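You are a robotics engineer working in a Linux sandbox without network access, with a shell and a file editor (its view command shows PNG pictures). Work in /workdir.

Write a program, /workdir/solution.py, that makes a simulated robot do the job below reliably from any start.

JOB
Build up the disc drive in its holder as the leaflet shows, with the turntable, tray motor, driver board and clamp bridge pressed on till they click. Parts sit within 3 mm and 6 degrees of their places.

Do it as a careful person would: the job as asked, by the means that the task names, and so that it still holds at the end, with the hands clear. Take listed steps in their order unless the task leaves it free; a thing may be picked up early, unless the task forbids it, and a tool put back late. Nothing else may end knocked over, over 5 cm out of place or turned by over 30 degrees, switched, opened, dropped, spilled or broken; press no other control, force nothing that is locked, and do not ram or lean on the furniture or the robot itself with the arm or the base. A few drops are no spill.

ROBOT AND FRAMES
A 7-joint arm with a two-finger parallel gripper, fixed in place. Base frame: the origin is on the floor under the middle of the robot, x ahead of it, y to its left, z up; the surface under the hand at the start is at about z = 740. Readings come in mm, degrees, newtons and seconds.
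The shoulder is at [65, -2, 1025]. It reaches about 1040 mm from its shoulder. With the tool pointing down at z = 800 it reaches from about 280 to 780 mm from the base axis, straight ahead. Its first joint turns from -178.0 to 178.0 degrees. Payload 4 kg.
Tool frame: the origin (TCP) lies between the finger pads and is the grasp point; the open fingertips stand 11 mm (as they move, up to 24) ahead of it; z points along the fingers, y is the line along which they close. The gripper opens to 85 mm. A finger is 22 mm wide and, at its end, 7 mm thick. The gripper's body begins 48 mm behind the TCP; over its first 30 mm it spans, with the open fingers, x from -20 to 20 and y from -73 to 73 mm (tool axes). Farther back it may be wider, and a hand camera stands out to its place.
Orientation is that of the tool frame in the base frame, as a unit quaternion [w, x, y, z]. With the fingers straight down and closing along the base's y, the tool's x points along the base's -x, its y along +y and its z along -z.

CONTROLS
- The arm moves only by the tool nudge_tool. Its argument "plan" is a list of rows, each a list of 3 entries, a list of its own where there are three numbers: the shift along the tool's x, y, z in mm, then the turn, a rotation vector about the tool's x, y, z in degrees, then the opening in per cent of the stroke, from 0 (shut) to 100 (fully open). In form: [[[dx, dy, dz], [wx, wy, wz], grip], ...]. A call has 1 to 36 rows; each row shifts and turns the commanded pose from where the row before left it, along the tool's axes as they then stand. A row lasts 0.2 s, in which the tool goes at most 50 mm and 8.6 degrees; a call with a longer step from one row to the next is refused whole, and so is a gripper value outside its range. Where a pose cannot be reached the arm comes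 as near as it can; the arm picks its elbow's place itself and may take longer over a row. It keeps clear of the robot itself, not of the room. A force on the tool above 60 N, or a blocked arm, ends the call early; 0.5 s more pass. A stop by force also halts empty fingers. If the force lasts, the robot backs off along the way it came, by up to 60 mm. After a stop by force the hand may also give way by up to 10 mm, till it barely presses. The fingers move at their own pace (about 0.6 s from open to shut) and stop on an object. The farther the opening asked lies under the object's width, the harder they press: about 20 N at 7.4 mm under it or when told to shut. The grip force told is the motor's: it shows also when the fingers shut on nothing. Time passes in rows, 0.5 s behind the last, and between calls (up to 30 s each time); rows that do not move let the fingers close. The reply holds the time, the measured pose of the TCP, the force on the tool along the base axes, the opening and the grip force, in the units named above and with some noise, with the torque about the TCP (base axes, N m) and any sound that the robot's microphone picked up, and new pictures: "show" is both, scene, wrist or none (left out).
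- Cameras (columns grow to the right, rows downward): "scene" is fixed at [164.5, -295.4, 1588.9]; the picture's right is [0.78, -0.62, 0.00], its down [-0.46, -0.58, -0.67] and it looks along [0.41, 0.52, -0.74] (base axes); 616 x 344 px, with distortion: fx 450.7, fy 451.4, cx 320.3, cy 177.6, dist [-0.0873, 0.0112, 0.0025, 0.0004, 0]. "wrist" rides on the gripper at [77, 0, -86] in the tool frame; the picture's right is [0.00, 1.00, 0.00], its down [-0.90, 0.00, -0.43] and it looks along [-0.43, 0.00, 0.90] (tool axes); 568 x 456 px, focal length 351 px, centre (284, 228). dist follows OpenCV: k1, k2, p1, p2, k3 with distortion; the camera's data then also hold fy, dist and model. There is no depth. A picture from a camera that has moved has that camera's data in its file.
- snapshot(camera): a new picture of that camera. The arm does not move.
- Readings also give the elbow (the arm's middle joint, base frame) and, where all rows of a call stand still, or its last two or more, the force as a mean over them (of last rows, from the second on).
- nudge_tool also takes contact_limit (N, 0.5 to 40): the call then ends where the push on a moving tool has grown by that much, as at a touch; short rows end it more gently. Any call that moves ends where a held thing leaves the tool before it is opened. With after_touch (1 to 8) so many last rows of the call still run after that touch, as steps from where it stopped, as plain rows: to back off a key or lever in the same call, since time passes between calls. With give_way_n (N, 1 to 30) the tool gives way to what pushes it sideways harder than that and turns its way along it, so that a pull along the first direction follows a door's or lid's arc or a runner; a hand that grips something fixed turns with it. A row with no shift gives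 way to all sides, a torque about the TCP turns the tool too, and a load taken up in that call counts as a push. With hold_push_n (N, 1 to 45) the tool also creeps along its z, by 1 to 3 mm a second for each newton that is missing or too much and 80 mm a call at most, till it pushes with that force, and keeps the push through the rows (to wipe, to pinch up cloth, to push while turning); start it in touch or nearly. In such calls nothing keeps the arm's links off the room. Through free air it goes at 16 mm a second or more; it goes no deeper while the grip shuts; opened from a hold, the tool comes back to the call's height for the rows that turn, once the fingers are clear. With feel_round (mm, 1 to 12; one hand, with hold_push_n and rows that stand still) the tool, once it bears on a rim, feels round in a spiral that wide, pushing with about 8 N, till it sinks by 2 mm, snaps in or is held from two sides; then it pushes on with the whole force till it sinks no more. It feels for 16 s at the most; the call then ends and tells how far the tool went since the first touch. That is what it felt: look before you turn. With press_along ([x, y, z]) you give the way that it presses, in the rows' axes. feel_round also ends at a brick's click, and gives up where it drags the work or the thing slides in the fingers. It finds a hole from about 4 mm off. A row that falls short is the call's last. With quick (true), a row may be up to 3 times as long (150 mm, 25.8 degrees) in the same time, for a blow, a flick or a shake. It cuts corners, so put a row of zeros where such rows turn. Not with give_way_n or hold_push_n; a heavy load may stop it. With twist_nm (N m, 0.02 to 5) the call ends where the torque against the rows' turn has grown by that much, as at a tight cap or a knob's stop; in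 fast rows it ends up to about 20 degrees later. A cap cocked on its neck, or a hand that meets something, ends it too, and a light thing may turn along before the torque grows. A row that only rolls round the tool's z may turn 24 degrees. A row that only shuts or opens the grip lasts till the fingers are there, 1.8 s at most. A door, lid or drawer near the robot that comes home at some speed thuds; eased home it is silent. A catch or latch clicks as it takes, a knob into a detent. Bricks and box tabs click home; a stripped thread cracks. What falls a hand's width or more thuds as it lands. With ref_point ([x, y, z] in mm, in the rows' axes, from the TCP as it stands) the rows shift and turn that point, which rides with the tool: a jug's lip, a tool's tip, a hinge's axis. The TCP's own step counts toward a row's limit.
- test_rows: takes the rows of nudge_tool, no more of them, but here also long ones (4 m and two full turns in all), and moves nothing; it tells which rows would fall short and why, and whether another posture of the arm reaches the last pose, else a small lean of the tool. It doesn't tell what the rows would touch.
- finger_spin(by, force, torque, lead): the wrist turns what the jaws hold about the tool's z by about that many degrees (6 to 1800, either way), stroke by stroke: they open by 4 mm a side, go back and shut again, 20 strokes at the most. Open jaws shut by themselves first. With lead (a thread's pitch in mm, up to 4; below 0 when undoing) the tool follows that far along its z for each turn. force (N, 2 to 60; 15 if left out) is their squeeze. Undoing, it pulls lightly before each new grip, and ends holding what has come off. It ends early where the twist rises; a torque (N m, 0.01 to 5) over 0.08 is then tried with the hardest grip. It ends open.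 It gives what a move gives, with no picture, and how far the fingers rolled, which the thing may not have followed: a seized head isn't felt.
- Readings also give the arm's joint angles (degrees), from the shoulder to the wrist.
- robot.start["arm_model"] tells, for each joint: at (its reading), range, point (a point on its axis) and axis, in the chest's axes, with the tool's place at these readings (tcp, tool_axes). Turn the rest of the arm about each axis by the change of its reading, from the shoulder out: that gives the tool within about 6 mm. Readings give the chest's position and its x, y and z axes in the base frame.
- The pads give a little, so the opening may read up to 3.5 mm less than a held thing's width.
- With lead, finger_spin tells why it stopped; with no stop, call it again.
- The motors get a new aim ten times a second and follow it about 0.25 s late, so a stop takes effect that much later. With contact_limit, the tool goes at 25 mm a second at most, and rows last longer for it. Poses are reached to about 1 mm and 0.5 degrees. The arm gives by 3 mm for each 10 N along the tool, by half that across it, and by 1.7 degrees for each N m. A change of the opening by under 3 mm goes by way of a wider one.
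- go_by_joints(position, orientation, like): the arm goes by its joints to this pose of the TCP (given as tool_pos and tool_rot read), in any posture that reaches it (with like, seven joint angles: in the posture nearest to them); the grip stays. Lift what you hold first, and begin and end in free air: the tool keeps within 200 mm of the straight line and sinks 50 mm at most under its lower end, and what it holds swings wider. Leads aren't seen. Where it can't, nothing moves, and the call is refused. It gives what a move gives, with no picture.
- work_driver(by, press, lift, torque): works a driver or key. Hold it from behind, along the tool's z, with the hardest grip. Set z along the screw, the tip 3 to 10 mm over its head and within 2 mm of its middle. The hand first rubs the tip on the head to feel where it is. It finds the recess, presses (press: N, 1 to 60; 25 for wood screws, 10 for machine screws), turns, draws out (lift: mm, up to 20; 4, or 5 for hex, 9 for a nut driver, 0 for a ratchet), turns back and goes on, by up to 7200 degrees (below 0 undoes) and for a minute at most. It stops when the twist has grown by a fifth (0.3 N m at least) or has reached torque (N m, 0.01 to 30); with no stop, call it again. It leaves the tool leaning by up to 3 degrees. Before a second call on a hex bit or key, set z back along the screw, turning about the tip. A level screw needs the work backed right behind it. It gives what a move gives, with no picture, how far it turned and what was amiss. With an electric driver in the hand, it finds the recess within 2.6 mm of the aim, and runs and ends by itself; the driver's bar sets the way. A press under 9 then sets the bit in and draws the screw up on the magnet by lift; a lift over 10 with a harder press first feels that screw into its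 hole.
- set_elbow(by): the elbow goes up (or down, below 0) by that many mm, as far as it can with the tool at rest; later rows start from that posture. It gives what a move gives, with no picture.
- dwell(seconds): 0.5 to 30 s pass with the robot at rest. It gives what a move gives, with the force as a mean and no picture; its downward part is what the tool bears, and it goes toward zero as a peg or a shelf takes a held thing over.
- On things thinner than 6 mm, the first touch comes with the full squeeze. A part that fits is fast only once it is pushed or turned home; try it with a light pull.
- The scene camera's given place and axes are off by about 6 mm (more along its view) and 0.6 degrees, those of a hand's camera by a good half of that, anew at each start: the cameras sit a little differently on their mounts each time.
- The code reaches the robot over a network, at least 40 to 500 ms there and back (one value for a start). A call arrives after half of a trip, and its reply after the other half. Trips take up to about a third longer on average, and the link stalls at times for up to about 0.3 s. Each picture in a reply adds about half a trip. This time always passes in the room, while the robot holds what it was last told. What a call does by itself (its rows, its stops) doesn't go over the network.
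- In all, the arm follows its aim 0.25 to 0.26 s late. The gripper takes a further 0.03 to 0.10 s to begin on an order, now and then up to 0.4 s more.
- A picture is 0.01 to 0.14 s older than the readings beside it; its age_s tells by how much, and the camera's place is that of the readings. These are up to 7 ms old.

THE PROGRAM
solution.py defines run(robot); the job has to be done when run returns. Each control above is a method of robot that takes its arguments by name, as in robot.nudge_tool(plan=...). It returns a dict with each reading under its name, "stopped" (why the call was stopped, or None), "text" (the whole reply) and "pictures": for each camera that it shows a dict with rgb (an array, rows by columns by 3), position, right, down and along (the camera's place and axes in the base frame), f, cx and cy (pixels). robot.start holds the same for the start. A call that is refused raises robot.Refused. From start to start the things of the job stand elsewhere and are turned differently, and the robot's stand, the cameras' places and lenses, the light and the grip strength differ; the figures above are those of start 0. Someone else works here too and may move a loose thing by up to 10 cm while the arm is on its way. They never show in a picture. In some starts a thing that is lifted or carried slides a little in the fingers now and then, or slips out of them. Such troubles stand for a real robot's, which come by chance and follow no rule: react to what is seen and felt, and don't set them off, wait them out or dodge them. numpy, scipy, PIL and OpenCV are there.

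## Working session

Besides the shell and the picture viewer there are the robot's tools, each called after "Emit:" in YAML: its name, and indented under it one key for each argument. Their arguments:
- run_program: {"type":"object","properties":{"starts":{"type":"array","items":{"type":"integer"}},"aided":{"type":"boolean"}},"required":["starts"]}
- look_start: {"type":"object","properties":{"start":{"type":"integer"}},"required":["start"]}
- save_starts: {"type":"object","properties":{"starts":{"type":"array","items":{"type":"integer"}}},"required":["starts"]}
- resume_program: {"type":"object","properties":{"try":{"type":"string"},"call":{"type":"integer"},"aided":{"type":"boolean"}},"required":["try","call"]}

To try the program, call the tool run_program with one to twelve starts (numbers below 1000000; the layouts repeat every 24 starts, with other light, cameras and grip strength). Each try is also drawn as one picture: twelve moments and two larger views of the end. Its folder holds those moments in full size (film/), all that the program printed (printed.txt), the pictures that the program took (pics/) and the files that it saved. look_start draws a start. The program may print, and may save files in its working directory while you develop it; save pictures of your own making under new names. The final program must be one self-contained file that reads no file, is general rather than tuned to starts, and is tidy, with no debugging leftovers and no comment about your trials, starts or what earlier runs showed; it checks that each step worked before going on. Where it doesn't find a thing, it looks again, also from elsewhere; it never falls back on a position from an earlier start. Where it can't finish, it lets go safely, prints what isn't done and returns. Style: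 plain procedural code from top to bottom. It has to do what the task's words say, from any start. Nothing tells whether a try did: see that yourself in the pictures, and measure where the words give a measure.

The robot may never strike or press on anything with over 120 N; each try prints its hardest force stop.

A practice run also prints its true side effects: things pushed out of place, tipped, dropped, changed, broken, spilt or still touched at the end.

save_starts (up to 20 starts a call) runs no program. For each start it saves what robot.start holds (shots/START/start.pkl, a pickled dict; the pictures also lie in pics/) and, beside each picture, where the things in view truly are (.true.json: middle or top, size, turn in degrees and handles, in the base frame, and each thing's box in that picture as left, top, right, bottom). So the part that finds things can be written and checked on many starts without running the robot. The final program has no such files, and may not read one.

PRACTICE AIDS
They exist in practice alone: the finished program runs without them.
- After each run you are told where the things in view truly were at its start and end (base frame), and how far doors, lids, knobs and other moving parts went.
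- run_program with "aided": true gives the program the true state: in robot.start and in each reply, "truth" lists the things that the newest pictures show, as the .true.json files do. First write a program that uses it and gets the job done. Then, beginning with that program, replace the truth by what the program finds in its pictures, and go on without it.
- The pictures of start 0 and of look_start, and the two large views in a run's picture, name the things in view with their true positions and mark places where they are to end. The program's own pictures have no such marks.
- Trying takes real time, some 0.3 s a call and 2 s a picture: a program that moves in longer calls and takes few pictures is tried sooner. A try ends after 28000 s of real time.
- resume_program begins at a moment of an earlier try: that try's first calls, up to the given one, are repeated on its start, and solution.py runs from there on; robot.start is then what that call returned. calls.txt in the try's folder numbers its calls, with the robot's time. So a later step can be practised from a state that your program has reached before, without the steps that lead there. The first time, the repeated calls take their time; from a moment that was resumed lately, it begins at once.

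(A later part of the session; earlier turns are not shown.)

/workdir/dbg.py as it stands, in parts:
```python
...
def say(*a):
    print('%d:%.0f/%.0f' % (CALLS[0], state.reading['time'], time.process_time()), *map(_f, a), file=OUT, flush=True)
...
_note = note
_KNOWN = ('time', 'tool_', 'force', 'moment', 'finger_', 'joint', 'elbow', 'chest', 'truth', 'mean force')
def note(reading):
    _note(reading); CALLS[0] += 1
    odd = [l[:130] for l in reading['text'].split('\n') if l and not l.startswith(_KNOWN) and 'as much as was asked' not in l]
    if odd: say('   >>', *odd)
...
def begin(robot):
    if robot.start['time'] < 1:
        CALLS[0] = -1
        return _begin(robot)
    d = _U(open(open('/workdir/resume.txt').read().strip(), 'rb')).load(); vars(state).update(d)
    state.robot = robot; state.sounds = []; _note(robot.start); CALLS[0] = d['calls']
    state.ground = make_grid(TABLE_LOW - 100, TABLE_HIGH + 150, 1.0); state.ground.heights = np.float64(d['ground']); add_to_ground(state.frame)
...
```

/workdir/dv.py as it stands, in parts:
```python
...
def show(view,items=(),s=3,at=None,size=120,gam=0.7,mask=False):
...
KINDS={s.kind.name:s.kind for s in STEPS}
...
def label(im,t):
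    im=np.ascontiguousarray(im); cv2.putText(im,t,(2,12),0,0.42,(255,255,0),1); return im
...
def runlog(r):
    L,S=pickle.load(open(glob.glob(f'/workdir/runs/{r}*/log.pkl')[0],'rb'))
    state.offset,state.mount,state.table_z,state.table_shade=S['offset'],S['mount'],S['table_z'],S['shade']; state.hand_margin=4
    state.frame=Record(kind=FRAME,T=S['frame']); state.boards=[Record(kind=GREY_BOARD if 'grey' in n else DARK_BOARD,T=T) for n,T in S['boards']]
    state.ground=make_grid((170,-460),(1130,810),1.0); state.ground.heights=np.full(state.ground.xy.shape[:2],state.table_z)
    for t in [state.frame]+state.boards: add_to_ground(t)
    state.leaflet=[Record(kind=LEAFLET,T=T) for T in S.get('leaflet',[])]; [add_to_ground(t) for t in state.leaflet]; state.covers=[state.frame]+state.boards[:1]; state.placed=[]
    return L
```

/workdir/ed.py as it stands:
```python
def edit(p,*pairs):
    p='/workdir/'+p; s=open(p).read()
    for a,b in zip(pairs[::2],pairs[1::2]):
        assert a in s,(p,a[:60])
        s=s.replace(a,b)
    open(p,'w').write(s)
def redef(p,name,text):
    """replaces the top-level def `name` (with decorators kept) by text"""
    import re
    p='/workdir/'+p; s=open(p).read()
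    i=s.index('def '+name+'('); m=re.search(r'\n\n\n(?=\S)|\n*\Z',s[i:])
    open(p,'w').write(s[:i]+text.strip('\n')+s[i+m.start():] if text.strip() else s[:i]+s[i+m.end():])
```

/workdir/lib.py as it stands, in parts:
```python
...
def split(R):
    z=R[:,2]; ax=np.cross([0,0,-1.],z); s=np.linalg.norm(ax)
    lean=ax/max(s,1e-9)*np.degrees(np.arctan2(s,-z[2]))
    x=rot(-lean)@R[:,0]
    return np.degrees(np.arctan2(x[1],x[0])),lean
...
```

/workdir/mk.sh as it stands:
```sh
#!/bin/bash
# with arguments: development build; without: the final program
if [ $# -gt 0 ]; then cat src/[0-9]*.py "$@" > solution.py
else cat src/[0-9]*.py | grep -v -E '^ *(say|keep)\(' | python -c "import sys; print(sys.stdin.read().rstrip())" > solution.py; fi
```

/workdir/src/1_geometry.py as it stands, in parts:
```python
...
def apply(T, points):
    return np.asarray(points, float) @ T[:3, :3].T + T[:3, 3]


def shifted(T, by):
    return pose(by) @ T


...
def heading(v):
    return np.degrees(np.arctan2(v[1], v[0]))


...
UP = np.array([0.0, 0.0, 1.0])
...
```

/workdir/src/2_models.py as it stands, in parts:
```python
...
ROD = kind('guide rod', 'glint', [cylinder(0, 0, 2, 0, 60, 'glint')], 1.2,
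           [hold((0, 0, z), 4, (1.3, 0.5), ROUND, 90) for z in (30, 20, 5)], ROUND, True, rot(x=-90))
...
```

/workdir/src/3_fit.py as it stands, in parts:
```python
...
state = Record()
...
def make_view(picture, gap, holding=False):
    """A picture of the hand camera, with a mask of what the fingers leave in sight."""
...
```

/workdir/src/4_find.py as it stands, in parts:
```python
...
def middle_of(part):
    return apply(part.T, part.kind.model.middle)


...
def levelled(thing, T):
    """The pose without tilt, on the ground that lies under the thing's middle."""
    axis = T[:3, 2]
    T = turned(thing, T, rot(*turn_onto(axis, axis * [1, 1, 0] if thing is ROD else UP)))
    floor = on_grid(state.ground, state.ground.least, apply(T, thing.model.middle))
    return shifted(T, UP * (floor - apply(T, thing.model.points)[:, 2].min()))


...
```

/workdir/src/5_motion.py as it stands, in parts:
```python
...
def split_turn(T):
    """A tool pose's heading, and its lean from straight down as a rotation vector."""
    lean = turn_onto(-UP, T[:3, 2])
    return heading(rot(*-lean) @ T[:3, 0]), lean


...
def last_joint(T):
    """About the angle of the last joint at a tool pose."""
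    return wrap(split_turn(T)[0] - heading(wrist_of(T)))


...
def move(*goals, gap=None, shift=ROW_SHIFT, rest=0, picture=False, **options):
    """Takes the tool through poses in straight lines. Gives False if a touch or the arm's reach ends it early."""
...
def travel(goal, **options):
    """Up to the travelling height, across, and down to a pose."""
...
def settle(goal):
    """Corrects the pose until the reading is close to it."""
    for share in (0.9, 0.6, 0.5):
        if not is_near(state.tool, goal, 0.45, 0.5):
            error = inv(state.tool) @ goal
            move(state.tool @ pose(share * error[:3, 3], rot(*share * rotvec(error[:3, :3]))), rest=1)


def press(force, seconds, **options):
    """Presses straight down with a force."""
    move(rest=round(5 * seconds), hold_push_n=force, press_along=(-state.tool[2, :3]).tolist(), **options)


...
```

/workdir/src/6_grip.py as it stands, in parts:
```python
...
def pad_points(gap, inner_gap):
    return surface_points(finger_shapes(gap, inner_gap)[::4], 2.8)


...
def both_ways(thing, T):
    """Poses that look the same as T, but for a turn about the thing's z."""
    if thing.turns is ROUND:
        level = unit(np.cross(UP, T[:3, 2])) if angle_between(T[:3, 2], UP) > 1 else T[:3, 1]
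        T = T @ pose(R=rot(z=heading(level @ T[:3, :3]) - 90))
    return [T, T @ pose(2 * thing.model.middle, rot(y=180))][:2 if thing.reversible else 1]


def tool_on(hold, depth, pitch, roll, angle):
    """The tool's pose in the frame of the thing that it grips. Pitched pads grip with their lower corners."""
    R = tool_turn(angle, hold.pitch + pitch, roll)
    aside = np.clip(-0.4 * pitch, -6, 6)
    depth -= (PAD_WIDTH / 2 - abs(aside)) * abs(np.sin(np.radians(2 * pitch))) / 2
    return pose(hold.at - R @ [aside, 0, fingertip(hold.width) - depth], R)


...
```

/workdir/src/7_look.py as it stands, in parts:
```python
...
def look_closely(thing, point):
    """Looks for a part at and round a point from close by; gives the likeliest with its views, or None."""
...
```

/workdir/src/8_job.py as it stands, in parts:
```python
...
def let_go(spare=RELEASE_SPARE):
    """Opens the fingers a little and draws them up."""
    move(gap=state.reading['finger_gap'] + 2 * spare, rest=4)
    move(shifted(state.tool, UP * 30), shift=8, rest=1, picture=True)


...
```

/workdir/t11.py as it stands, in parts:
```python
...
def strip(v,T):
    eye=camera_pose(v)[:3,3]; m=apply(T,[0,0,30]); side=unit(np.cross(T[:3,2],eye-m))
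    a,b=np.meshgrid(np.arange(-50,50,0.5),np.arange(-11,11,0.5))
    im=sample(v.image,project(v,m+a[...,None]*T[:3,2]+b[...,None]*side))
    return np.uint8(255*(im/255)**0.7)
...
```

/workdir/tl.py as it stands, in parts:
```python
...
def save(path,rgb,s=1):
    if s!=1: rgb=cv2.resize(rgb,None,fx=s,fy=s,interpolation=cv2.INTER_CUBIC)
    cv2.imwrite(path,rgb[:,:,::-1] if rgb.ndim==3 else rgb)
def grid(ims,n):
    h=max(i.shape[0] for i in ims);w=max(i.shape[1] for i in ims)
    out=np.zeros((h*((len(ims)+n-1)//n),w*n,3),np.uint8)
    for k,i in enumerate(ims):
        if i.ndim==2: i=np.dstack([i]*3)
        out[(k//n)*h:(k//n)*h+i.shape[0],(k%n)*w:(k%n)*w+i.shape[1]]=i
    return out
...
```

```bash
cd /workdir; echo == 1; head -14 runs/018_start1/say.txt | cut -c1-200; echo == 0; grep -v -E "first|checkpoint|before grip|in hand|shut|down |lowered|out of reach" runs/018_start0/say.txt | cut -c1-190
```

```text
== 1
7:19/2    >> out of reach, approached as far as the arm can: row 1
13:30/2    >> out of reach, approached as far as the arm can: row 1
24:50/3    >> out of reach, approached as far as the arm can: row 1
30:79/25 frame [669.88 300.29 748.  ] -89.95 2 spot [374. 300. 740.]
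30:79/25 ---- checkpoint 0
33:101/29 blue damper 0.75 [535.56 178.33 745.46] tilt 0.00 cost 3.52 True 14.60 6 0 (20.00 [  5.47 -15.04   0.  ]) (0.04 [  0.03 -15.95   0.  ])
34:104/29 before grip 0.48
39:110/29 down [1.55 1.8  0.38]
40:112/29 shut 14.30 [-0.3, 0.0, 1.1]
41:114/29    first 0.64
41:114/29 in hand 14.30 0.64 [0.22 0.04 0.02] [ 0.01 -0.04  0.  ]
42:117/29    first 0.58
42:117/29 in hand 14.30 0.58 [ 0.34 -0.06  0.01] [-0.01  0.01 -0.  ]
47:124/29 lowered [-0.28 -0.02  0.08] [0.4, 0.2, 0.4]
== 0
29:73/26 frame [569.38 300.03 748.  ] -89.90 2 spot [358. 268. 740.]
32:95/29 blue damper 0.73 [427.78 174.66 745.46] tilt 0.00 cost 1.91 True 14.60 6 0 (20.00 [-2.74  7.52  0.  ]) (0.10 [-0.04  8.04  0.  ])
45:116/29 pushed 6 [-0.31  0.49 -0.61] [-2.9, -0.9, 5.2]
48:123/30 seated 0.70 0.53 [0.12 0.56 0.28] [-0.16  0.6   0.  ]
51:131/32 blue damper 0.73 [401.88 134.63 745.46] tilt 0.00 cost 1.90 True 14.60 6 0 (20.00 [-2.74  7.52  0.  ]) (0.10 [-0.04  8.04  0.  ])
66:157/33 seated 0.65 0.52 [0.69 0.63 0.17] [-0.02  0.59 -0.  ]
69:165/37 orange damper 0.79 [365.56 367.18 745.46] tilt 0.00 cost 3.07 True 14.60 6 0 (50.01 [ 0. -0.  0.]) (60.10 [-0.03  0.04  0.  ])
82:190/38 seated 0.65 0.51 [-1.13  0.12  2.18] [ 0.08  0.16 -0.  ]
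86:200/41 orange damper 0.66 [752.08  99.21 745.46] tilt 0.00 cost 1.44 True 14.60 6 0 (-19.99 [-0. -0.  0.]) (-49.90 [-0.03  0.04  0.  ])
99:226/42 seated 0.72 0.54 [ 0.03 -0.45  0.62] [-0.22  0.99  0.  ]
102:243/70 motor deck 0.66 [567.52 534.37 764.57] tilt 12.54 cost 2.98 True 26 6 0 (89.99 [12.46 -0.2   0.  ]) (-89.89 [-25.03  -0.01   0.  ])
116:287/71 seated 0.80 0.69 [ 0.19 -0.4   0.47] [-0.23  0.17  0.06]
119:300/81 guide rod 0.95 [441.37 371.93 741.9 ] tilt 0.00 cost 0.10 True 4 6 0 (65.00 [ 0. -0.  0.]) (0.10 [-0.    0.04  0.  ])
136:330/82 seated 0.51 0.09 [ 0.35  0.01 -2.42] [ 0.   -0.06  1.68]
140:365/112 guide rod 0.69 [680.97  84.85 749.9 ] tilt 0.00 cost 0.08 True 4 6 0 (21.50 [ 0. -0.  0.]) (0.10 [-0.    0.04  0.  ])
154:389/113 pushed 6 [-0.04  0.36  2.32] [-3.3, -2.2, 5.7]
155:406/113 pushed 8 [ 1.46  0.76 -3.88] [-2.0, 0.3, 6.3]
158:413/113 seated 0.73 0.13 [-0.52  0.01 -0.05] [-0.    0.09 -0.47]
161:441/166 laser sled 0.49 [602.27 204.09 751.04] tilt 13.87 cost 9.75 False 45.80 6 -5 (95.85 [56.74  9.21 -0.  ]) (122.45 [37.97 24.14 -0.  ])
170:489/166 aside [ 0.28  0.83 -0.37]
176:503/174 laser sled 0.54 [358.01 268.86 747.46] tilt 0.00 cost 0.67 True 21.60 6 0 (35.16 [-0. -0.  0.]) (90.10 [-0.03  0.04  0.  ])
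193:537/176 seated 0.67 0.47 [-0.17  0.78  0.87] [ 1.03 -0.12  0.04]
197:547/181 turntable 0.80 [736.41 305.02 745.85] tilt 0.00 cost 0.89 True 29.20 6 0 (20.00 [ 2.74 -7.52  0.  ]) (30.10 [ 3.98 -6.88  0.  ])
210:568/181    >> heard: snap
213:574/182 seated 0.79 0.49 [-0.48  0.57  0.96] [ 0.62 -0.26  0.  ]
216:592/193 large gear 0.80 [764.81   5.16 745.91] tilt 0.00 cost 0.40 True 13.60 6 0 (-0.00 [-0. -0.  0.]) (30.10 [-0.03  0.04  0.  ])
230:618/194 seated 0.75 0.61 [-0.41  0.67  0.88] [-0.51  0.45  0.  ]
236:659/222    >> stops so far: 1, the hardest at 65 N stopped in row 4: the force on the tool passed its limit at 65 N (the readings are from after the stop); the commanded pose is now
236:659/222 MISHAP the arm was stopped on its way
237:662/222    >> stops so far: 1, the hardest at 65 N
238:663/222    >> stops so far: 1, the hardest at 65 N
239:665/222    >> stops so far: 1, the hardest at 65 N
240:666/222    >> stops so far: 1, the hardest at 65 N
241:668/222    >> stops so far: 1, the hardest at 65 N
242:674/226    >> stops so far: 2, the hardest at 65 N stopped in row 6: the force on the tool passed its limit at 60 N (the readings are from after the stop); the commanded pose is now
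242:674/226 MISHAP the arm was stopped on its way
243:676/226    >> stops so far: 2, the hardest at 65 N
244:677/226    >> stops so far: 2, the hardest at 65 N
245:679/226    >> stops so far: 2, the hardest at 65 N
246:680/226    >> stops so far: 2, the hardest at 65 N
247:682/226    >> stops so far: 2, the hardest at 65 N
248:688/229    >> stops so far: 3, the hardest at 65 N stopped in row 7: the force on the tool passed its limit at 60 N (the readings are from after the stop); the commanded pose is now
248:688/229 MISHAP the arm was stopped on its way
249:689/229    >> stops so far: 3, the hardest at 65 N
250:691/229    >> stops so far: 3, the hardest at 65 N
251:692/229    >> stops so far: 3, the hardest at 65 N
252:694/229    >> stops so far: 3, the hardest at 65 N
253:696/229    >> stops so far: 3, the hardest at 65 N
254:701/232    >> stops so far: 3, the hardest at 65 N
255:703/232    >> stops so far: 3, the hardest at 65 N
256:704/232    >> stops so far: 3, the hardest at 65 N
257:709/232    >> stops so far: 3, the hardest at 65 N
258:710/232    >> stops so far: 3, the hardest at 65 N
259:712/232    >> stops so far: 3, the hardest at 65 N
260:714/232    >> stops so far: 3, the hardest at 65 N
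261:716/232    >> stops so far: 3, the hardest at 65 N
262:718/233    >> stops so far: 3, the hardest at 65 N
264:721/233    >> stops so far: 3, the hardest at 65 N
265:723/233    >> stops so far: 3, the hardest at 65 N
266:725/233    >> stops so far: 3, the hardest at 65 N
267:726/233    >> stops so far: 3, the hardest at 65 N
268:728/233    >> stops so far: 3, the hardest at 65 N
269:730/233    >> stops so far: 3, the hardest at 65 N
270:732/233    >> stops so far: 3, the hardest at 65 N
271:733/233    >> stops so far: 3, the hardest at 65 N
272:735/233    >> stops so far: 3, the hardest at 65 N
273:737/233    >> stops so far: 3, the hardest at 65 N
274:739/233    >> stops so far: 3, the hardest at 65 N
275:740/233    >> stops so far: 4, the hardest at 65 N stopped in row 6: the arm was blocked (hand on something outside); the commanded pose is now the measured one
275:740/233 MISHAP the arm was stopped on its way
276:742/233    >> stops so far: 4, the hardest at 65 N
277:743/233    >> stops so far: 4, the hardest at 65 N
278:745/233    >> stops so far: 4, the hardest at 65 N
279:747/234    >> stops so far: 4, the hardest at 65 N
280:748/234    >> stops so far: 4, the hardest at 65 N
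281:762/243    >> stops so far: 4, the hardest at 65 N
282:764/243    >> stops so far: 4, the hardest at 65 N
283:766/243    >> stops so far: 4, the hardest at 65 N
284:768/243    >> stops so far: 4, the hardest at 65 N
285:770/243    >> stops so far: 4, the hardest at 65 N
286:772/244    >> stops so far: 4, the hardest at 65 N
288:775/244    >> stops so far: 4, the hardest at 65 N
289:776/244    >> stops so far: 4, the hardest at 65 N
290:778/244    >> stops so far: 4, the hardest at 65 N
291:780/244    >> stops so far: 4, the hardest at 65 N
292:782/244    >> stops so far: 4, the hardest at 65 N
293:784/244    >> stops so far: 4, the hardest at 65 N
294:785/244    >> stops so far: 4, the hardest at 65 N
295:787/244    >> stops so far: 4, the hardest at 65 N
296:789/244    >> stops so far: 4, the hardest at 65 N
297:790/244    >> stops so far: 4, the hardest at 65 N
298:792/244    >> stops so far: 4, the hardest at 65 N
299:794/244    >> stops so far: 4, the hardest at 65 N
300:796/244    >> stops so far: 4, the hardest at 65 N
301:798/244    >> stops so far: 4, the hardest at 65 N
302:800/244    >> stops so far: 4, the hardest at 65 N
303:810/253    >> stops so far: 4, the hardest at 65 N
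304:812/253    >> stops so far: 4, the hardest at 65 N
305:813/253    >> stops so far: 4, the hardest at 65 N
305:813/261 tray motor 0.43 [463.41  14.71 753.82] tilt 26.22 cost 0.35 False 23.80 6 0 (-1.62 [ -0.52 -18.21   0.  ]) (42.45 [-5.4  5.9  0. ])
306:824/261    >> stops so far: 4, the hardest at 65 N
307:825/261    >> stops so far: 4, the hardest at 65 N
308:826/261    >> stops so far: 4, the hardest at 65 N
309:826/261    >> stops so far: 4, the hardest at 65 N
310:828/261    >> stops so far: 4, the hardest at 65 N
311:830/261    >> stops so far: 4, the hardest at 65 N
312:832/261    >> stops so far: 4, the hardest at 65 N
313:835/261    >> stops so far: 4, the hardest at 65 N
314:837/261    >> stops so far: 4, the hardest at 65 N
314:837/261 aside [-0.42  0.14  0.51]
315:839/261    >> stops so far: 4, the hardest at 65 N
316:840/261    >> stops so far: 4, the hardest at 65 N
317:842/261    >> stops so far: 4, the hardest at 65 N
318:844/261    >> stops so far: 4, the hardest at 65 N
319:845/261    >> stops so far: 4, the hardest at 65 N
319:845/269 tray motor 0.44 [358.31 269.04 749.55] tilt 0.00 cost 2.29 True 23.80 6 0 (39.99 [ 10.28 -12.26   0.  ]) (50.10 [ 12.25 -10.22   0.  ])
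320:855/269    >> stops so far: 4, the hardest at 65 N
321:856/269    >> stops so far: 4, the hardest at 65 N
322:857/269    >> stops so far: 4, the hardest at 65 N
323:858/269    >> stops so far: 4, the hardest at 65 N
324:859/269    >> stops so far: 4, the hardest at 65 N
325:860/269    >> stops so far: 4, the hardest at 65 N
326:862/269    >> stops so far: 4, the hardest at 65 N
327:864/269    >> stops so far: 4, the hardest at 65 N
328:866/269    >> stops so far: 4, the hardest at 65 N
329:868/269    >> stops so far: 4, the hardest at 65 N
330:868/269    >> stops so far: 4, the hardest at 65 N
331:869/269    >> stops so far: 4, the hardest at 65 N
332:870/269    >> stops so far: 4, the hardest at 65 N
333:872/269    >> heard: snap stops so far: 4, the hardest at 65 N
334:873/269    >> stops so far: 4, the hardest at 65 N
335:875/269    >> stops so far: 4, the hardest at 65 N
336:878/269    >> stops so far: 4, the hardest at 65 N
336:878/270 seated 0.64 0.46 [ 0.04 -0.39 -0.96] [ 0.23  0.38 -0.  ]
338:886/271    >> stops so far: 4, the hardest at 65 N
339:888/271    >> stops so far: 4, the hardest at 65 N
340:889/272    >> stops so far: 4, the hardest at 65 N
340:889/273 double gear 0.79 [517.59  94.86 757.55] tilt 0.00 cost 0.47 True 34 6 0 (50.00 [-0. -0.  0.]) (90.10 [-0.03  0.04  0.  ])
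341:893/273    >> stops so far: 4, the hardest at 65 N
342:894/273    >> stops so far: 4, the hardest at 65 N
343:895/273    >> stops so far: 4, the hardest at 65 N
344:896/273    >> stops so far: 4, the hardest at 65 N
345:898/273    >> stops so far: 4, the hardest at 65 N
346:900/273    >> stops so far: 4, the hardest at 65 N
347:902/273    >> stops so far: 4, the hardest at 65 N
348:903/273    >> stops so far: 4, the hardest at 65 N
349:904/273    >> stops so far: 4, the hardest at 65 N
350:905/273    >> stops so far: 4, the hardest at 65 N
351:908/273    >> stops so far: 4, the hardest at 65 N
352:910/273    >> stops so far: 4, the hardest at 65 N
353:911/273    >> stops so far: 4, the hardest at 65 N
354:914/273    >> stops so far: 4, the hardest at 65 N
354:914/273 seated 0.75 0.63 [-0.92 -0.38  1.29] [ 0.89  0.46 -0.01]
355:932/289    >> stops so far: 4, the hardest at 65 N
356:934/289    >> stops so far: 4, the hardest at 65 N
357:935/289    >> stops so far: 4, the hardest at 65 N
357:935/297 driver board 0.60 [679.38  37.51 761.99] tilt 0.00 cost 0.29 True 36 6 0 (89.77 [ 0. -0.  0.]) (90.10 [-0.03  0.04  0.  ])
358:947/297    >> stops so far: 4, the hardest at 65 N
359:948/297    >> stops so far: 4, the hardest at 65 N
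360:948/297    >> stops so far: 4, the hardest at 65 N
361:949/297    >> stops so far: 4, the hardest at 65 N
362:951/297    >> stops so far: 4, the hardest at 65 N
363:952/297    >> stops so far: 4, the hardest at 65 N
364:954/297    >> stops so far: 4, the hardest at 65 N
365:957/297    >> stops so far: 4, the hardest at 65 N
366:958/297    >> stops so far: 4, the hardest at 65 N
367:959/297    >> stops so far: 4, the hardest at 65 N
368:961/297    >> heard: snap stops so far: 4, the hardest at 65 N
369:963/297    >> stops so far: 4, the hardest at 65 N
370:964/297    >> stops so far: 4, the hardest at 65 N
371:968/297    >> stops so far: 4, the hardest at 65 N
371:968/297 seated 0.81 0.63 [ 0.31  0.22 -0.79] [ 0.1   0.15 -0.2 ]
372:979/307    >> stops so far: 4, the hardest at 65 N
373:980/307    >> stops so far: 4, the hardest at 65 N
374:982/307    >> stops so far: 4, the hardest at 65 N
374:982/315 clamp bridge 0.53 [677.34 491.65 763.66] tilt 5.25 cost 3.11 True 34 6 0 (89.75 [30.2   0.61 -0.  ]) (90.09 [24.97  0.08 -0.  ])
375:993/315    >> stops so far: 4, the hardest at 65 N
376:994/315    >> stops so far: 4, the hardest at 65 N
377:995/315    >> stops so far: 4, the hardest at 65 N
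378:996/315    >> stops so far: 4, the hardest at 65 N
379:997/315    >> stops so far: 4, the hardest at 65 N
380:999/315    >> stops so far: 4, the hardest at 65 N
381:1000/315    >> stops so far: 4, the hardest at 65 N
382:1002/315    >> stops so far: 4, the hardest at 65 N
383:1005/315    >> stops so far: 4, the hardest at 65 N
384:1006/315    >> stops so far: 4, the hardest at 65 N
385:1007/315    >> stops so far: 4, the hardest at 65 N
386:1008/315    >> stops so far: 4, the hardest at 65 N
387:1009/315    >> stops so far: 4, the hardest at 65 N
388:1010/315    >> stops so far: 4, the hardest at 65 N
389:1013/315    >> heard: snap stops so far: 4, the hardest at 65 N
389:1013/315 pushed 6 [ 0.28 -0.43  0.91] [-0.4, -1.2, 4.1]
390:1015/315    >> stops so far: 4, the hardest at 65 N
391:1016/315    >> stops so far: 4, the hardest at 65 N
392:1020/316    >> stops so far: 4, the hardest at 65 N
392:1020/316 seated 0.69 0.34 [ 0.14 -0.33  0.79] [ 0.5  -0.18 -0.09]
393:1036/330    >> stops so far: 4, the hardest at 65 N
394:1037/330    >> stops so far: 4, the hardest at 65 N
395:1039/330    >> stops so far: 4, the hardest at 65 N
395:1039/341 disc clamper 0.61 [534.26 184.84 757.55] tilt 0.00 cost 0.68 True 26 6 0 (20.00 [ 0. -0.  0.]) (0.10 [-0.03  0.04  0.  ])
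396:1052/341    >> stops so far: 4, the hardest at 65 N
397:1053/341    >> stops so far: 4, the hardest at 65 N
398:1054/341    >> stops so far: 4, the hardest at 65 N
399:1055/341    >> stops so far: 4, the hardest at 65 N
400:1056/341    >> stops so far: 4, the hardest at 65 N
401:1058/341    >> stops so far: 4, the hardest at 65 N
402:1059/341    >> stops so far: 4, the hardest at 65 N
403:1061/341    >> stops so far: 4, the hardest at 65 N
404:1063/341    >> stops so far: 4, the hardest at 65 N
405:1064/341    >> stops so far: 4, the hardest at 65 N
406:1065/341    >> stops so far: 4, the hardest at 65 N
407:1066/341    >> stops so far: 4, the hardest at 65 N
408:1067/341    >> stops so far: 4, the hardest at 65 N
409:1069/341    >> stops so far: 4, the hardest at 65 N
410:1070/341    >> stops so far: 4, the hardest at 65 N
411:1072/341    >> stops so far: 4, the hardest at 65 N
412:1075/341    >> stops so far: 4, the hardest at 65 N
412:1075/342 seated 0.69 0.45 [0.17 0.66 0.93] [-0.49  0.2   0.  ]
413:1076/342    >> stops so far: 4, the hardest at 65 N
414:1079/342    >> stops so far: 4, the hardest at 65 N
```

```bash
cd /workdir; echo == 12; grep -A26 -m1 "guide rod" runs/018_start12/say.txt | cut -c1-190; echo == 17; grep -A50 -m1 "guide rod" runs/018_start17/say.txt | cut -c1-190
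```

```text
== 12
140:353/70 guide rod 0.85 [ 732.7  -185.98  743.65] tilt 1.51 cost 2.31 True 4 6 0 (11.68 [-11.11   4.24   0.  ]) (0.07 [-0.01  8.03  0.  ])
141:359/70 before grip 0.59
146:365/70 down [-0.04  0.29 -0.1 ]
147:367/70 shut 0.10 [-0.5, 0.3, 2.4]
147:367/70 MISHAP the guide rod is not between the fingers
150:372/70    >> out of reach, approached as far as the arm can: row 1
153:379/81 guide rod 1.01 [ 734.8  -193.37  741.9 ] tilt 0.00 cost 7.19 False 4 6 0 (15.50 [  9.35 -33.73   0.  ]) (121.58 [29.82 18.33 -0.  ])
154:393/82 before grip 0.54
159:399/82 down [-1.09  0.02 -0.53]
160:401/82 shut 0.30 [-0.8, 0.2, 0.7]
160:401/82 MISHAP the guide rod is not between the fingers
163:407/82    >> out of reach, approached as far as the arm can: row 1
166:413/94 guide rod 1.00 [ 737.59 -193.25  741.9 ] tilt 0.00 cost 11.65 False 4 6 0 (15.50 [  9.35 -33.73   0.  ]) (121.58 [29.82 18.33 -0.  ])
167:428/94 before grip 0.72
171:434/94 down [ 0.22 -1.3  -0.43]
172:435/94 shut 0.10 [0.2, -0.5, 1.8]
172:435/94 MISHAP the guide rod is not between the fingers
177:445/108 guide rod 0.87 [ 742.16 -195.82  741.91] tilt 0.00 cost 28.82 False 4 3 0 (-161.26 [ -6.96 -10.72   0.  ]) (41.58 [-5.31  5.98  0.  ])
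178:464/108 before grip 0.78
183:471/108 down [0.77 1.55 0.36]
184:473/108 shut 0.00 [0.1, 0.8, 3.3]
184:473/108 MISHAP the guide rod is not between the fingers
187:479/108    >> out of reach, approached as far as the arm can: row 1
190:488/121 guide rod 0.82 [ 741.5  -195.58  741.9 ] tilt 0.00 cost 36.35 True 4 3 0 (14.30 [-11.68   5.2    0.  ]) (0.07 [-0.01  8.03  0.  ])
191:504/121 before grip 0.40
194:508/121 down [-0.34  0.23  0.16]
195:510/121 shut 0.00 [-0.9, 0.2, 2.5]
== 17
137:349/97 guide rod 0.83 [402.74 -23.24 741.9 ] tilt 0.00 cost 0.18 True 4 6 0 (-67.50 [-0. -0.  0.]) (0.01 [-0.    0.04  0.  ])
138:355/98 before grip 0.60
142:360/98 down [ 0.16 -0.76 -0.34]
143:362/98 shut 4.20 [0.0, 0.5, 0.6]
144:364/98    first 0.54
144:364/100 in hand 4.20 0.54 [-1.42  0.01  0.  ] [-0.    0.02  0.13]
145:369/100    first 0.60
145:369/100 in hand 4.20 0.60 [-1.12  0.    0.  ] [ 0.   -0.    0.03]
147:372/100 lowered [ 0.53 -0.01  4.65] [-0.1, -0.4, 0.6]
148:374/100 pushed 6 [1.13 0.39 4.45] [-0.9, -0.1, 5.0]
149:388/100    >> the tool went since the first touch: [-2.1, 1.2, -5.0] stopped in row 10: it sank and bears again, or is held from two sides; the commanded pose is now the measured one
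149:388/100 pushed 8 [-1.07  1.49 -1.05] [0.0, -0.1, 0.5]
152:394/100 seated 0.40 0.02 [ 0.17  0.01 -3.48] [-0.    0.14  0.76]
152:394/100 MISHAP the guide rod is not seen in its seat
164:431/114    >> out of reach, approached as far as the arm can: row 1
182:492/158 guide rod 0.31 [ 605.88 -101.51  741.9 ] tilt 0.00 cost 3.15 True 4 6 0 (-85.00 [ 0.  0. -0.]) (0.01 [-0.    0.04  0.  ])
183:510/158 before grip 0.33
187:515/158 down [-0.6  -1.45 -0.34]
188:516/158 shut 3.90 [0.2, -0.7, -0.2]
189:518/158    first 0.51
189:518/159 in hand 3.90 0.51 [-0.11  0.11  0.  ] [ 0.   -0.01  0.21]
190:524/160    first 0.43
190:524/161 in hand 3.90 0.48 [-11.57  -0.1    0.02] [0.   0.1  0.23]
194:530/161 lowered [ 0.34 -0.29  4.75] [-0.6, -0.2, 0.5]
195:532/161 pushed 6 [1.34 1.01 4.55] [-0.6, -1.4, 4.8]
196:542/161    >> the tool went since the first touch: [-2.4, 8.4, -6.8] stopped in row 10: it sank and bears again, or is held from two sides; the commanded pose is now the measured one
196:542/161 pushed 8 [-0.66  9.31 -2.25] [0.1, 0.2, 1.7]
199:548/162 seated 0.44 0.03 [-0.12 -0.   -0.52] [0.   0.06 0.86]
199:548/162 ---- checkpoint 6
206:590/189    >> out of reach, approached as far as the arm can: row 1
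228:657/218    >> out of reach, approached as far as the arm can: row 1
244:709/240    >> stops so far: 1, the hardest at 78 N stopped in row 13: the force on the tool passed its limit at 78 N (the readings are from after the stop); the commanded pose is no
244:709/240 MISHAP the arm was stopped on its way
245:711/240    >> stops so far: 1, the hardest at 78 N
246:713/240    >> stops so far: 1, the hardest at 78 N
247:714/240    >> stops so far: 1, the hardest at 78 N
248:716/240    >> stops so far: 1, the hardest at 78 N
249:718/240    >> stops so far: 1, the hardest at 78 N
250:731/248    >> stops so far: 1, the hardest at 78 N
251:732/248    >> stops so far: 1, the hardest at 78 N
252:734/248    >> stops so far: 1, the hardest at 78 N
253:736/248    >> stops so far: 1, the hardest at 78 N
254:738/249    >> stops so far: 1, the hardest at 78 N
255:740/249    >> stops so far: 1, the hardest at 78 N
256:742/249    >> out of reach, approached as far as the arm can: row 1 stops so far: 1, the hardest at 78 N
257:743/249    >> stops so far: 1, the hardest at 78 N
258:745/249    >> stops so far: 1, the hardest at 78 N
259:747/249    >> stops so far: 1, the hardest at 78 N
260:749/249    >> stops so far: 1, the hardest at 78 N
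261:751/249    >> stops so far: 1, the hardest at 78 N
262:752/249    >> stops so far: 1, the hardest at 78 N
```

```bash
cd /workdir; python - <<'E'
from ed import *
edit('dbg.py',"'truth', 'mean force')","'truth', 'mean force', 'stops so far')","and 'as much as was asked' not in l]","and 'as much as was asked' not in l and not ('out of reach' in l and l.endswith('row 1'))]","l[:130]","l[:90]")
E
cat > sm.sh <<'E'
#!/bin/bash
# compact summary of runs: only what is out of the ordinary
for r in "$@"; do for d in runs/${r}*; do echo "== $d"; python - $d/say.txt <<'P'
import sys,re
cur=''
for l in open(sys.argv[1]):
    l=re.sub(r' +',' ',l.rstrip()); w=l.split(' ')
    if 'stops so far' in l and 'stopped' not in l: continue
    if ' cost ' in l:
        m=re.match(r'(\d+):\S+ (\D+) ([\d.]+) (\[.*?\]) tilt ([\d.]+) cost ([\d.]+) (\w+) (\S+) (\d) (\S+)',l); cur=m[2].split()[-1]
        if float(m[6])>5 or m[7]=='False' or float(m[3])<0.42: print(' ',m[1],m[2],'s'+m[3],'t'+m[5],'c'+m[6],'seat' if m[7]=='True' else 'ASIDE','roll',m[10])
    elif re.search('MISHAP|TROUBLE|Error|File |pop|thud|stopped in|pressed|NOTE',l) and 'contact' not in l: print(' ',cur,l[:130])
print(' ',l[:60])
P
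done; done
E
chmod +x sm.sh; sed -n '/checkpoint 3/,/aside/p' runs/018_start1/say.txt | grep -v first | cut -c1-150 | head -40
```

```text
91:212/38 ---- checkpoint 3
92:215/38    >> out of reach, approached as far as the arm can: row 1
95:228/47 orange damper 0.69 [883.62  -4.64 745.46] tilt 0.00 cost 4.05 True 14.60 6 0 (0.00 [  0. -25.   0.]) (-49.95 [-19.12 -16.04   0.  ])
96:232/47 before grip 0.45
101:238/47 down [ 0.89 -1.36  0.17]
102:240/47 shut 14.30 [0.3, -0.9, -0.1]
103:242/48 in hand 14.30 0.52 [-3.73  0.16  1.79] [ -0.   -11.1   -0.02]
104:246/49 in hand 14.30 0.55 [-0.07 -0.1  -0.01] [0.01 0.01 0.04]
109:253/49 lowered [ 1.42 -0.27 16.53] [-1.1, 0.6, 0.9]
110:256/49 pushed 6 [ 2.02  0.33 16.23] [-1.2, -0.8, 5.7]
111:261/49 pushed 8 [-0.98  1.83  8.33] [0.0, -0.3, 1.0]
113:265/50 in hand 14.30 0.55 [ 0.21 -0.1  -0.  ] [0.02 0.02 0.06]
117:271/50 lowered [-1.71 -0.74 16.35] [0.7, -0.3, -0.2]
118:273/50 pushed 6 [-0.71 -1.14 15.95] [-1.2, -0.7, 5.8]
119:277/50 pushed 8 [-0.71  0.76  7.95] [-0.7, 0.2, 1.2]
121:280/50 in hand 14.30 0.62 [ 0.19 -0.02 -0.  ] [0.03 0.01 0.06]
125:285/50 lowered [ 0.49  0.46 21.45] [-1.7, 1.0, 1.2]
126:288/50 pushed 6 [ 0.59  0.66 21.25] [-4.1, 0.7, 5.2]
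127:290/50 pushed 8 [-0.91 -0.94 13.75] [0.1, 0.4, 0.8]
128:292/50 MISHAP the orange damper would not go in
130:301/50 aside [ 1.14  0.56 10.72]
```

```bash
cd /workdir; export OMP_NUM_THREADS=1 OPENBLAS_NUM_THREADS=1; cat > t9.py <<'E'
# t9.py RUN:call[,call..] ... [size]  crops of logged pictures with the believed pose
from dv import *
ims=[]; size=int(sys.argv[-1]) if sys.argv[-1].isdigit() else 130
for a in sys.argv[1:]:
    if ':' not in a: continue
    r,cs=a.split(':'); L=runlog(r)
    for c in map(int,cs.split(',')):
        e=[e for e in L if e['call']==c and 'cam' in e][-1]; v=make_view(e['cam'],e['finger_gap'],e['tag']=='hand')
        if 'kind' in e:
            K=KINDS[e['kind']]; T=e['tool']@e['grip'] if e['tag']=='hand' else e['T']
            im=show(v,[(K.model,T)],s=300/size,at=apply(T,K.model.middle),size=size)
        else: im=cv2.resize(show(v,s=1),(374,301))
        ims.append(label(im,'%s %d %s'%(r[-2:],c,e['tag'])))
save('v/a.png',grid(ims,4))
E
python t9.py 018_start1/:96,103,104,113,121 018_start17:144,145,151,152,189,190,199 150 2>&1 | tail -3 || true; sed -i "s#f'/workdir/runs/{r}\*/log.pkl')\[0\]#f'/workdir/runs/{r}/log.pkl')[0]#" dv.py; python t9.py 018_start1:96,103,104,113,121 018_start17:144,145,151,152,189,190,199 150
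```

```text
    L,S=pickle.load(open(glob.glob(f'/workdir/runs/{r}*/log.pkl')[0],'rb'))
                         ~~~~~~~~~~~~~~~~~~~~~~~~~~~~~~~~~~~~~~~~^^^
IndexError: list index out of range
```

View /workdir/v/a.png

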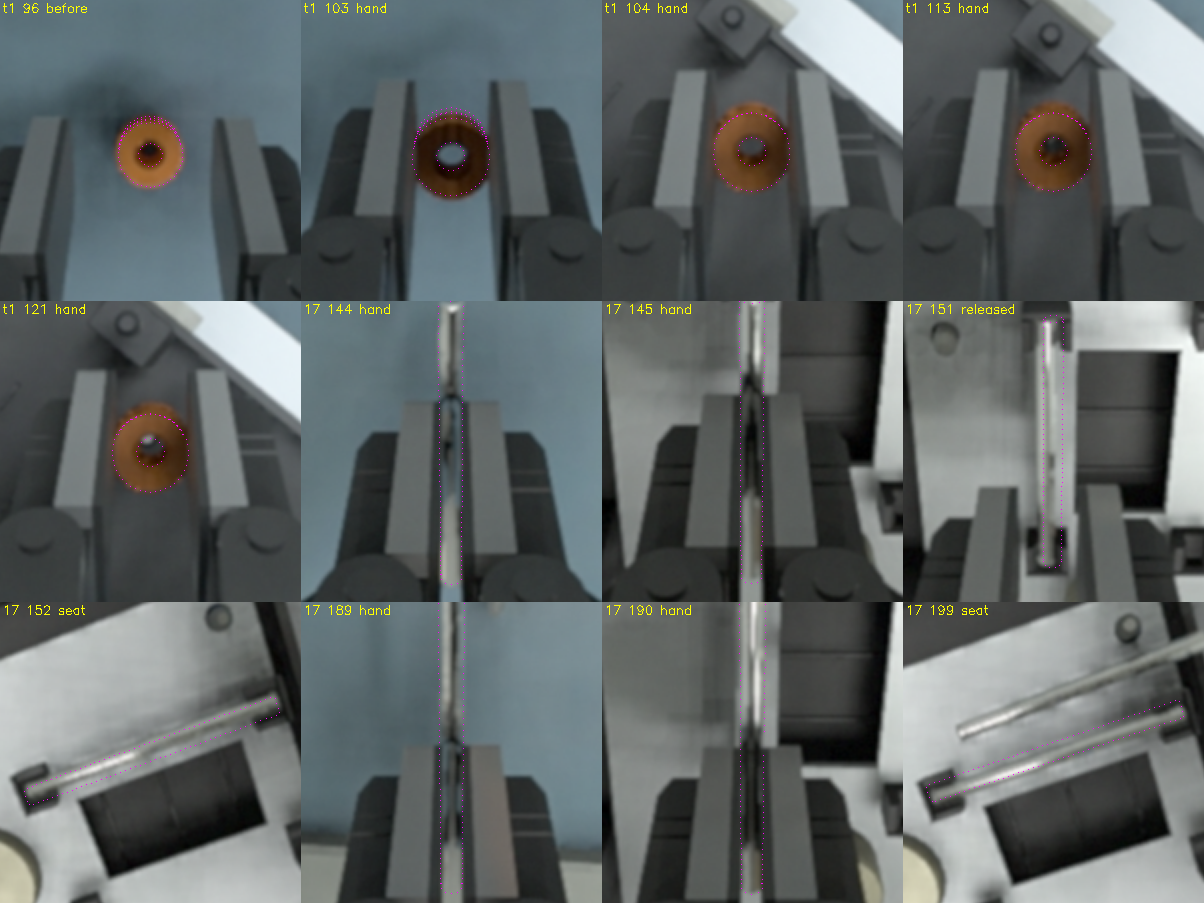

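```bash
cd /workdir; export OMP_NUM_THREADS=1 OPENBLAS_NUM_THREADS=1; python t9.py 018_start12:141,154,167,178 018_start0:233,234,235 018_start17:243 220; python - <<'E'
from dv import *
for r,cs in (('018_start0',(233,234,235,241)),('018_start17',(242,243))):
    L=runlog(r); print(state.leaflet[0].T[:3,3],heading(state.leaflet[0].T[:3,0]))
    for e in L:
        if e['call'] in cs: print(e['call'],e['tool'][:3,3],split_turn(e['tool']))
L=runlog('018_start1')
print([(e['call'],e['force'][2]) for e in L if 100<e['call']<135])
E
```

```text
[791. 314. 740.] -88.0725041133281
233 [455.1  14.1 850.3] (np.float64(2.0811516415672346), array([  0.62, -15.16,   0.  ]))
234 [381.   66.9 850.6] (np.float64(2.0811516415672338), array([  0.39, -15.05,   0.  ]))
235 [878.6 254.9 868.9] (np.float64(20.064430257625816), array([ 10.86, -31.35,   0.  ]))
241 [771.5 348.6 824.7] (np.float64(23.608293199529566), array([ 10.74, -21.47,   0.  ]))
[779. 274. 740.] -88.63607246839707
242 [703.2 -42.1 947.2] (np.float64(-3.873034225129809), array([ -1.53, -24.79,   0.  ]))
243 [ 712.3 -191.8  949.4] (np.float64(-16.742028055826538), array([ -7.42, -24.25,   0.  ]))
[(103, 0.3), (104, -0.4), (113, -0.2), (121, 0.0), (134, -0.3)]
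```

View /workdir/v/a.png

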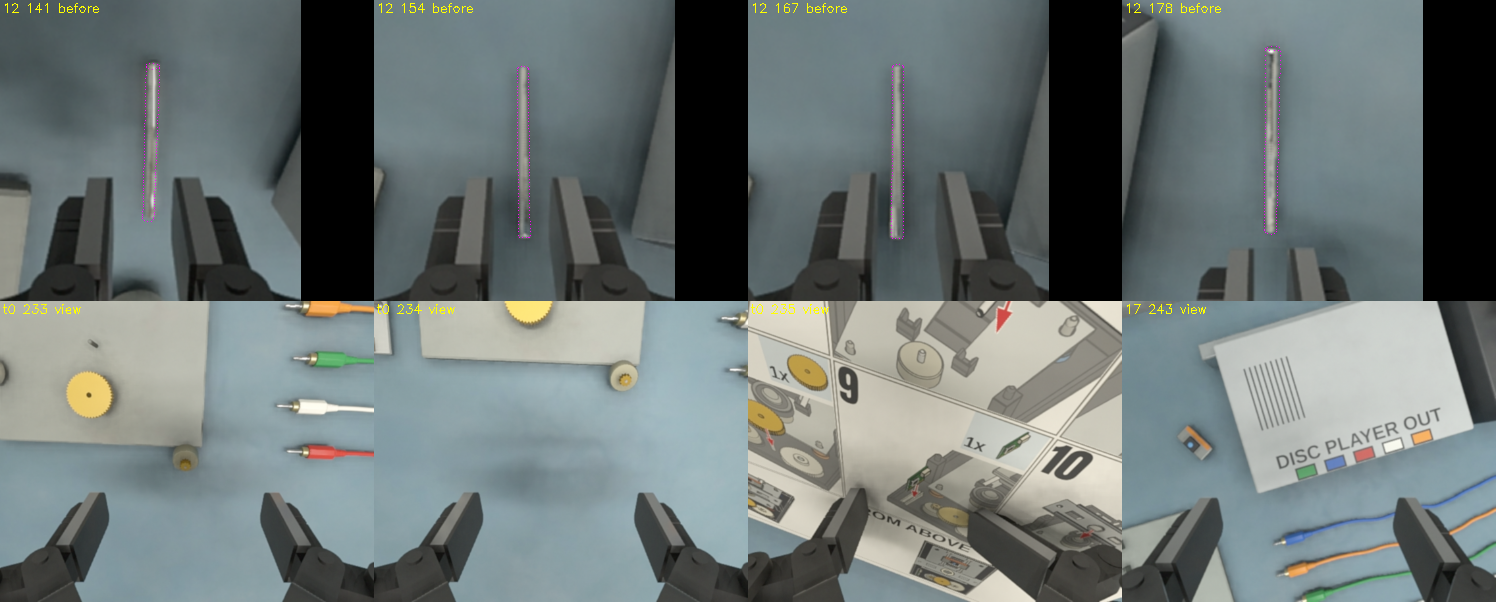

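```bash
cd /workdir; grep -n checkpoint runs/018_start17/say.txt | tail -2; cat > x1.py <<'E'

def run(robot):
    begin(robot)
    hint = np.array([403., -23, 742])
    for pitch, angle, mode in ((16,0,0),(25,0,0),(35,0,0),(-25,0,0),(0,10,0),(0,5,0),(25,0,1),(35,0,1),(0,10,1),(45,0,1)):
        part = look_closely(ROD, hint); hint = middle_of(part)
        cands = [T @ tool_on(ROD.holds[0], 1.3, pitch, 0, a + angle) for T in both_ways(ROD, levelled(ROD, part.T)) for a in (0, 180)]
        T = min((T for T in cands if T[2, 2] < -0.5), key=lambda T: abs(last_joint(T)))
        travel(shifted(T, UP * 16), gap=12, rest=2); settle(shifted(T, UP * 16))
        move(shifted(T, -UP * 5), shift=4, contact_limit=3)
        a = state.tool[:3, 3] - T[:3, 3]; low = apply(state.tool, pad_points(12, 12))[:, 2].min() - state.table_z
        if mode: press(3, 1)
        low2 = apply(state.tool, pad_points(12, 12))[:, 2].min() - state.table_z
        move(gap=0, rest=4); g = state.reading['finger_gap']; f = state.reading['force'][2]
        move(shifted(state.tool, UP * 15), shift=4, rest=2); g2 = state.reading['finger_gap']
        say('RES', pitch, angle, mode, hint, 'low', low, low2, 'gap', g, g2, f)
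        move(shifted(state.tool, -UP * 14), shift=3, contact_limit=3); let_go(5)
E
echo /workdir/runs/018_start17/ck_134.pkl > resume.txt; ls runs/018_start17/ck*; sh mk.sh dbg.py x1.py
```

```text
64:133:332/86 ---- checkpoint 5
94:199:548/162 ---- checkpoint 6
runs/018_start17/ck_104.pkl
runs/018_start17/ck_133.pkl
runs/018_start17/ck_199.pkl
runs/018_start17/ck_29.pkl
runs/018_start17/ck_44.pkl
runs/018_start17/ck_64.pkl
runs/018_start17/ck_84.pkl
```

```bash
cd /workdir; echo /workdir/runs/018_start17/ck_133.pkl > resume.txt
```

```text
(no output)
```

Emit:
resume_program:
  try: "018_start17"
  call: 133

```text
start 17: the program ran to its end; ended at 577 s after 128 calls; force stops 0; side effects: none; picture: runs/019_start17/film.png
truly, at the start (base frame, mm): orange damper middle [724.0, 192.0, 745.0], turned -52.0 degrees; orange damper middle [513.0, -14.0, 753.0], turned 8.0 degrees; blue damper middle [737.0, 344.0, 745.0], turned -62.0 degrees; blue damper middle [635.0, 118.0, 753.0], turned 77.0 degrees; motor deck middle [368.0, 459.0, 764.0], turned 6.0 degrees; guide rod middle [403.0, -23.0, 742.0], turned -157.0 degrees; guide rod middle [606.0, -102.0, 742.0], turned -175.0 degrees; laser sled middle [797.0, -63.0, 748.0], turned -151.0 degrees; large gear middle [433.0, 120.0, 746.0], turned 164.0 degrees; double gear middle [591.0, 87.0, 757.0], turned -19.0 degrees; disc clamper middle [557.0, 135.0, 757.0], turned 87.0 degrees; turntable middle [513.0, -80.0, 746.0], turned -171.0 degrees; tray motor middle [435.0, 291.0, 750.0], turned 117.0 degrees; driver board middle [680.0, -12.0, 762.0], turned -90.0 degrees; red plug middle [475.0, -156.0, 746.0], turned 90.0 degrees; white plug middle [516.0, -142.0, 746.0],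 turned 90.0 degrees
truly, at the end (base frame, mm): motor deck middle [594.0, 250.0, 768.0], turned -90.0 degrees; guide rod middle [422.0, -12.0, 742.0], turned -3.0 degrees; guide rod middle [606.0, -102.0, 742.0], turned -175.0 degrees; laser sled middle [797.0, -63.0, 748.0], turned -151.0 degrees; double gear middle [591.0, 87.0, 757.0], turned -19.0 degrees; disc clamper middle [557.0, 135.0, 757.0], turned 87.0 degrees; turntable middle [513.0, -80.0, 746.0], turned -171.0 degrees; tray motor middle [435.0, 291.0, 750.0], turned 117.0 degrees; driver board middle [680.0, -12.0, 762.0], turned -90.0 degrees; clamp bridge middle [543.0, 461.0, 762.0], turned -78.0 degrees; red plug middle [475.0, -156.0, 746.0], turned 90.0 degrees; white plug middle [516.0, -142.0, 746.0], turned 90.0 degrees; parts board middle [595.0, 45.0, 751.0], turned -90.0 degrees; green plug middle [557.0, -152.0, 746.0], turned 90.0 degrees; orange plug middle [598.0, -140.0, 746.0], turned 90.0 degrees; blue plug middle [639.0, -148.0, 746.0], turned 90.0 degrees
```

```bash
cd /workdir; cat runs/019_start17/say.txt | cut -c1-150
```

```text
143:350/3 RES 16 0 0 [402.98 -23.11 741.9 ] low 0.11 0.11 gap 4.30 4.30 -0.20
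156:374/5 RES 25 0 0 [401.55 -23.04 741.91] low -0.10 -0.10 gap 4.10 4.10 0.10
167:396/6 RES 35 0 0 [401.86 -23.53 741.9 ] low 0.25 0.25 gap 4.20 4.20 0.20
180:420/7 RES -25 0 0 [402.52 -23.3  741.9 ] low -0.10 -0.10 gap 4.10 4.10 0.30
191:442/8 RES 0 10 0 [402.36 -22.91 741.9 ] low -0.29 -0.29 gap 0.00 0.00 2.20
204:466/9 RES 0 5 0 [409.89 -18.74 741.9 ] low -0.22 -0.22 gap 0.20 0.20 4.40
218:492/11 RES 25 0 1 [413.68 -17.26 741.91] low -0.10 -0.20 gap 4.00 4.00 3.00
232:518/12 RES 35 0 1 [414.33 -17.02 741.9 ] low 0.14 0.15 gap 4.10 4.10 5.30
246:544/14 RES 0 10 1 [414.1  -16.87 741.91] low -0.22 -0.32 gap 0.00 0.00 3.70
258:573/15 RES 45 0 1 [422.26 -12.9  741.9 ] low 0.14 0.06 gap 3.90 3.90 3.00
```

```bash
cd /workdir
python - <<'E'
import re,glob
for f in sorted(glob.glob('/workdir/runs/018_*/say.txt')):
    cur='';o=[]
    for l in open(f):
        l=re.sub(r' +',' ',l.strip())
        if ' cost ' in l: cur=re.match(r'\S+ (\D+)',l)[1].split()[-1]
        if 'first' in l and '>>' not in l: first=l.split()[-1]
        if 'in hand' in l:
            v=[float(x) for x in re.findall(r'-?\d+\.\d*',l.split('in hand')[1])]
            big=max(map(abs,v[2:5]))>0.7 or max(map(abs,v[5:]))>1.5
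            o.append('%s:%s%s'%(cur[:4],first,' !%s %s'%(l.split(':')[0],v[1:]) if big else ''))
    print(f[-22:-8],' '.join(o))
E
```

```text
uns/018_start0 damp:0.69 damp:0.68 damp:0.66 damp:0.66 damp:0.69 damp:0.72 damp:0.69 !91 [0.69, -0.72, 0.11, -0.01, 0.01, -0.05, -0.01] damp:0.70 deck:0.75 deck:0.71 rod:0.63 rod:0.59 !128 [0.59, 2.03, -0.03, -0.0, -0.0, 0.01, -0.22] rod:0.72 !148 [0.72, 0.71, 0.21, -0.0, 0.0, -0.0, 0.24] rod:0.62 sled:0.64 sled:0.56 sled:0.51 turn:0.62 !205 [0.62, -0.77, 0.15, -0.04, 0.01, -0.02, 0.01] turn:0.58 gear:0.56 gear:0.58 moto:0.56 moto:0.61 moto:0.62 gear:0.61 !346 [0.61, -0.74, -0.1, -0.01, 0.04, 0.02, 0.0] gear:0.61 boar:0.71 !364 [0.71, -0.87, -0.16, 0.0, 0.09, -0.17, 0.05] boar:0.61 brid:0.58 brid:0.58 clam:0.59 clam:0.71
uns/018_start1 damp:0.64 damp:0.58 damp:0.59 damp:0.61 damp:0.60 damp:0.64 damp:0.52 !103 [0.52, -3.73, 0.16, 1.79, -0.0, -11.1, -0.02] damp:0.55 damp:0.55 damp:0.62
ns/018_start12 damp:0.67 damp:0.70 damp:0.61 damp:0.66 damp:0.67 damp:0.69 damp:0.66 damp:0.62 deck:0.68 deck:0.70
ns/018_start17 damp:0.55 damp:0.54 damp:0.56 damp:0.55 damp:0.58 damp:0.61 damp:0.60 damp:0.56 deck:0.61 deck:0.63 rod:0.54 !144 [0.54, -1.42, 0.01, 0.0, -0.0, 0.02, 0.13] rod:0.60 !145 [0.6, -1.12, 0.0, 0.0, 0.0, -0.0, 0.03] rod:0.51 rod:0.43 !190 [0.48, -11.57, -0.1, 0.02, 0.0, 0.1, 0.23]
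```

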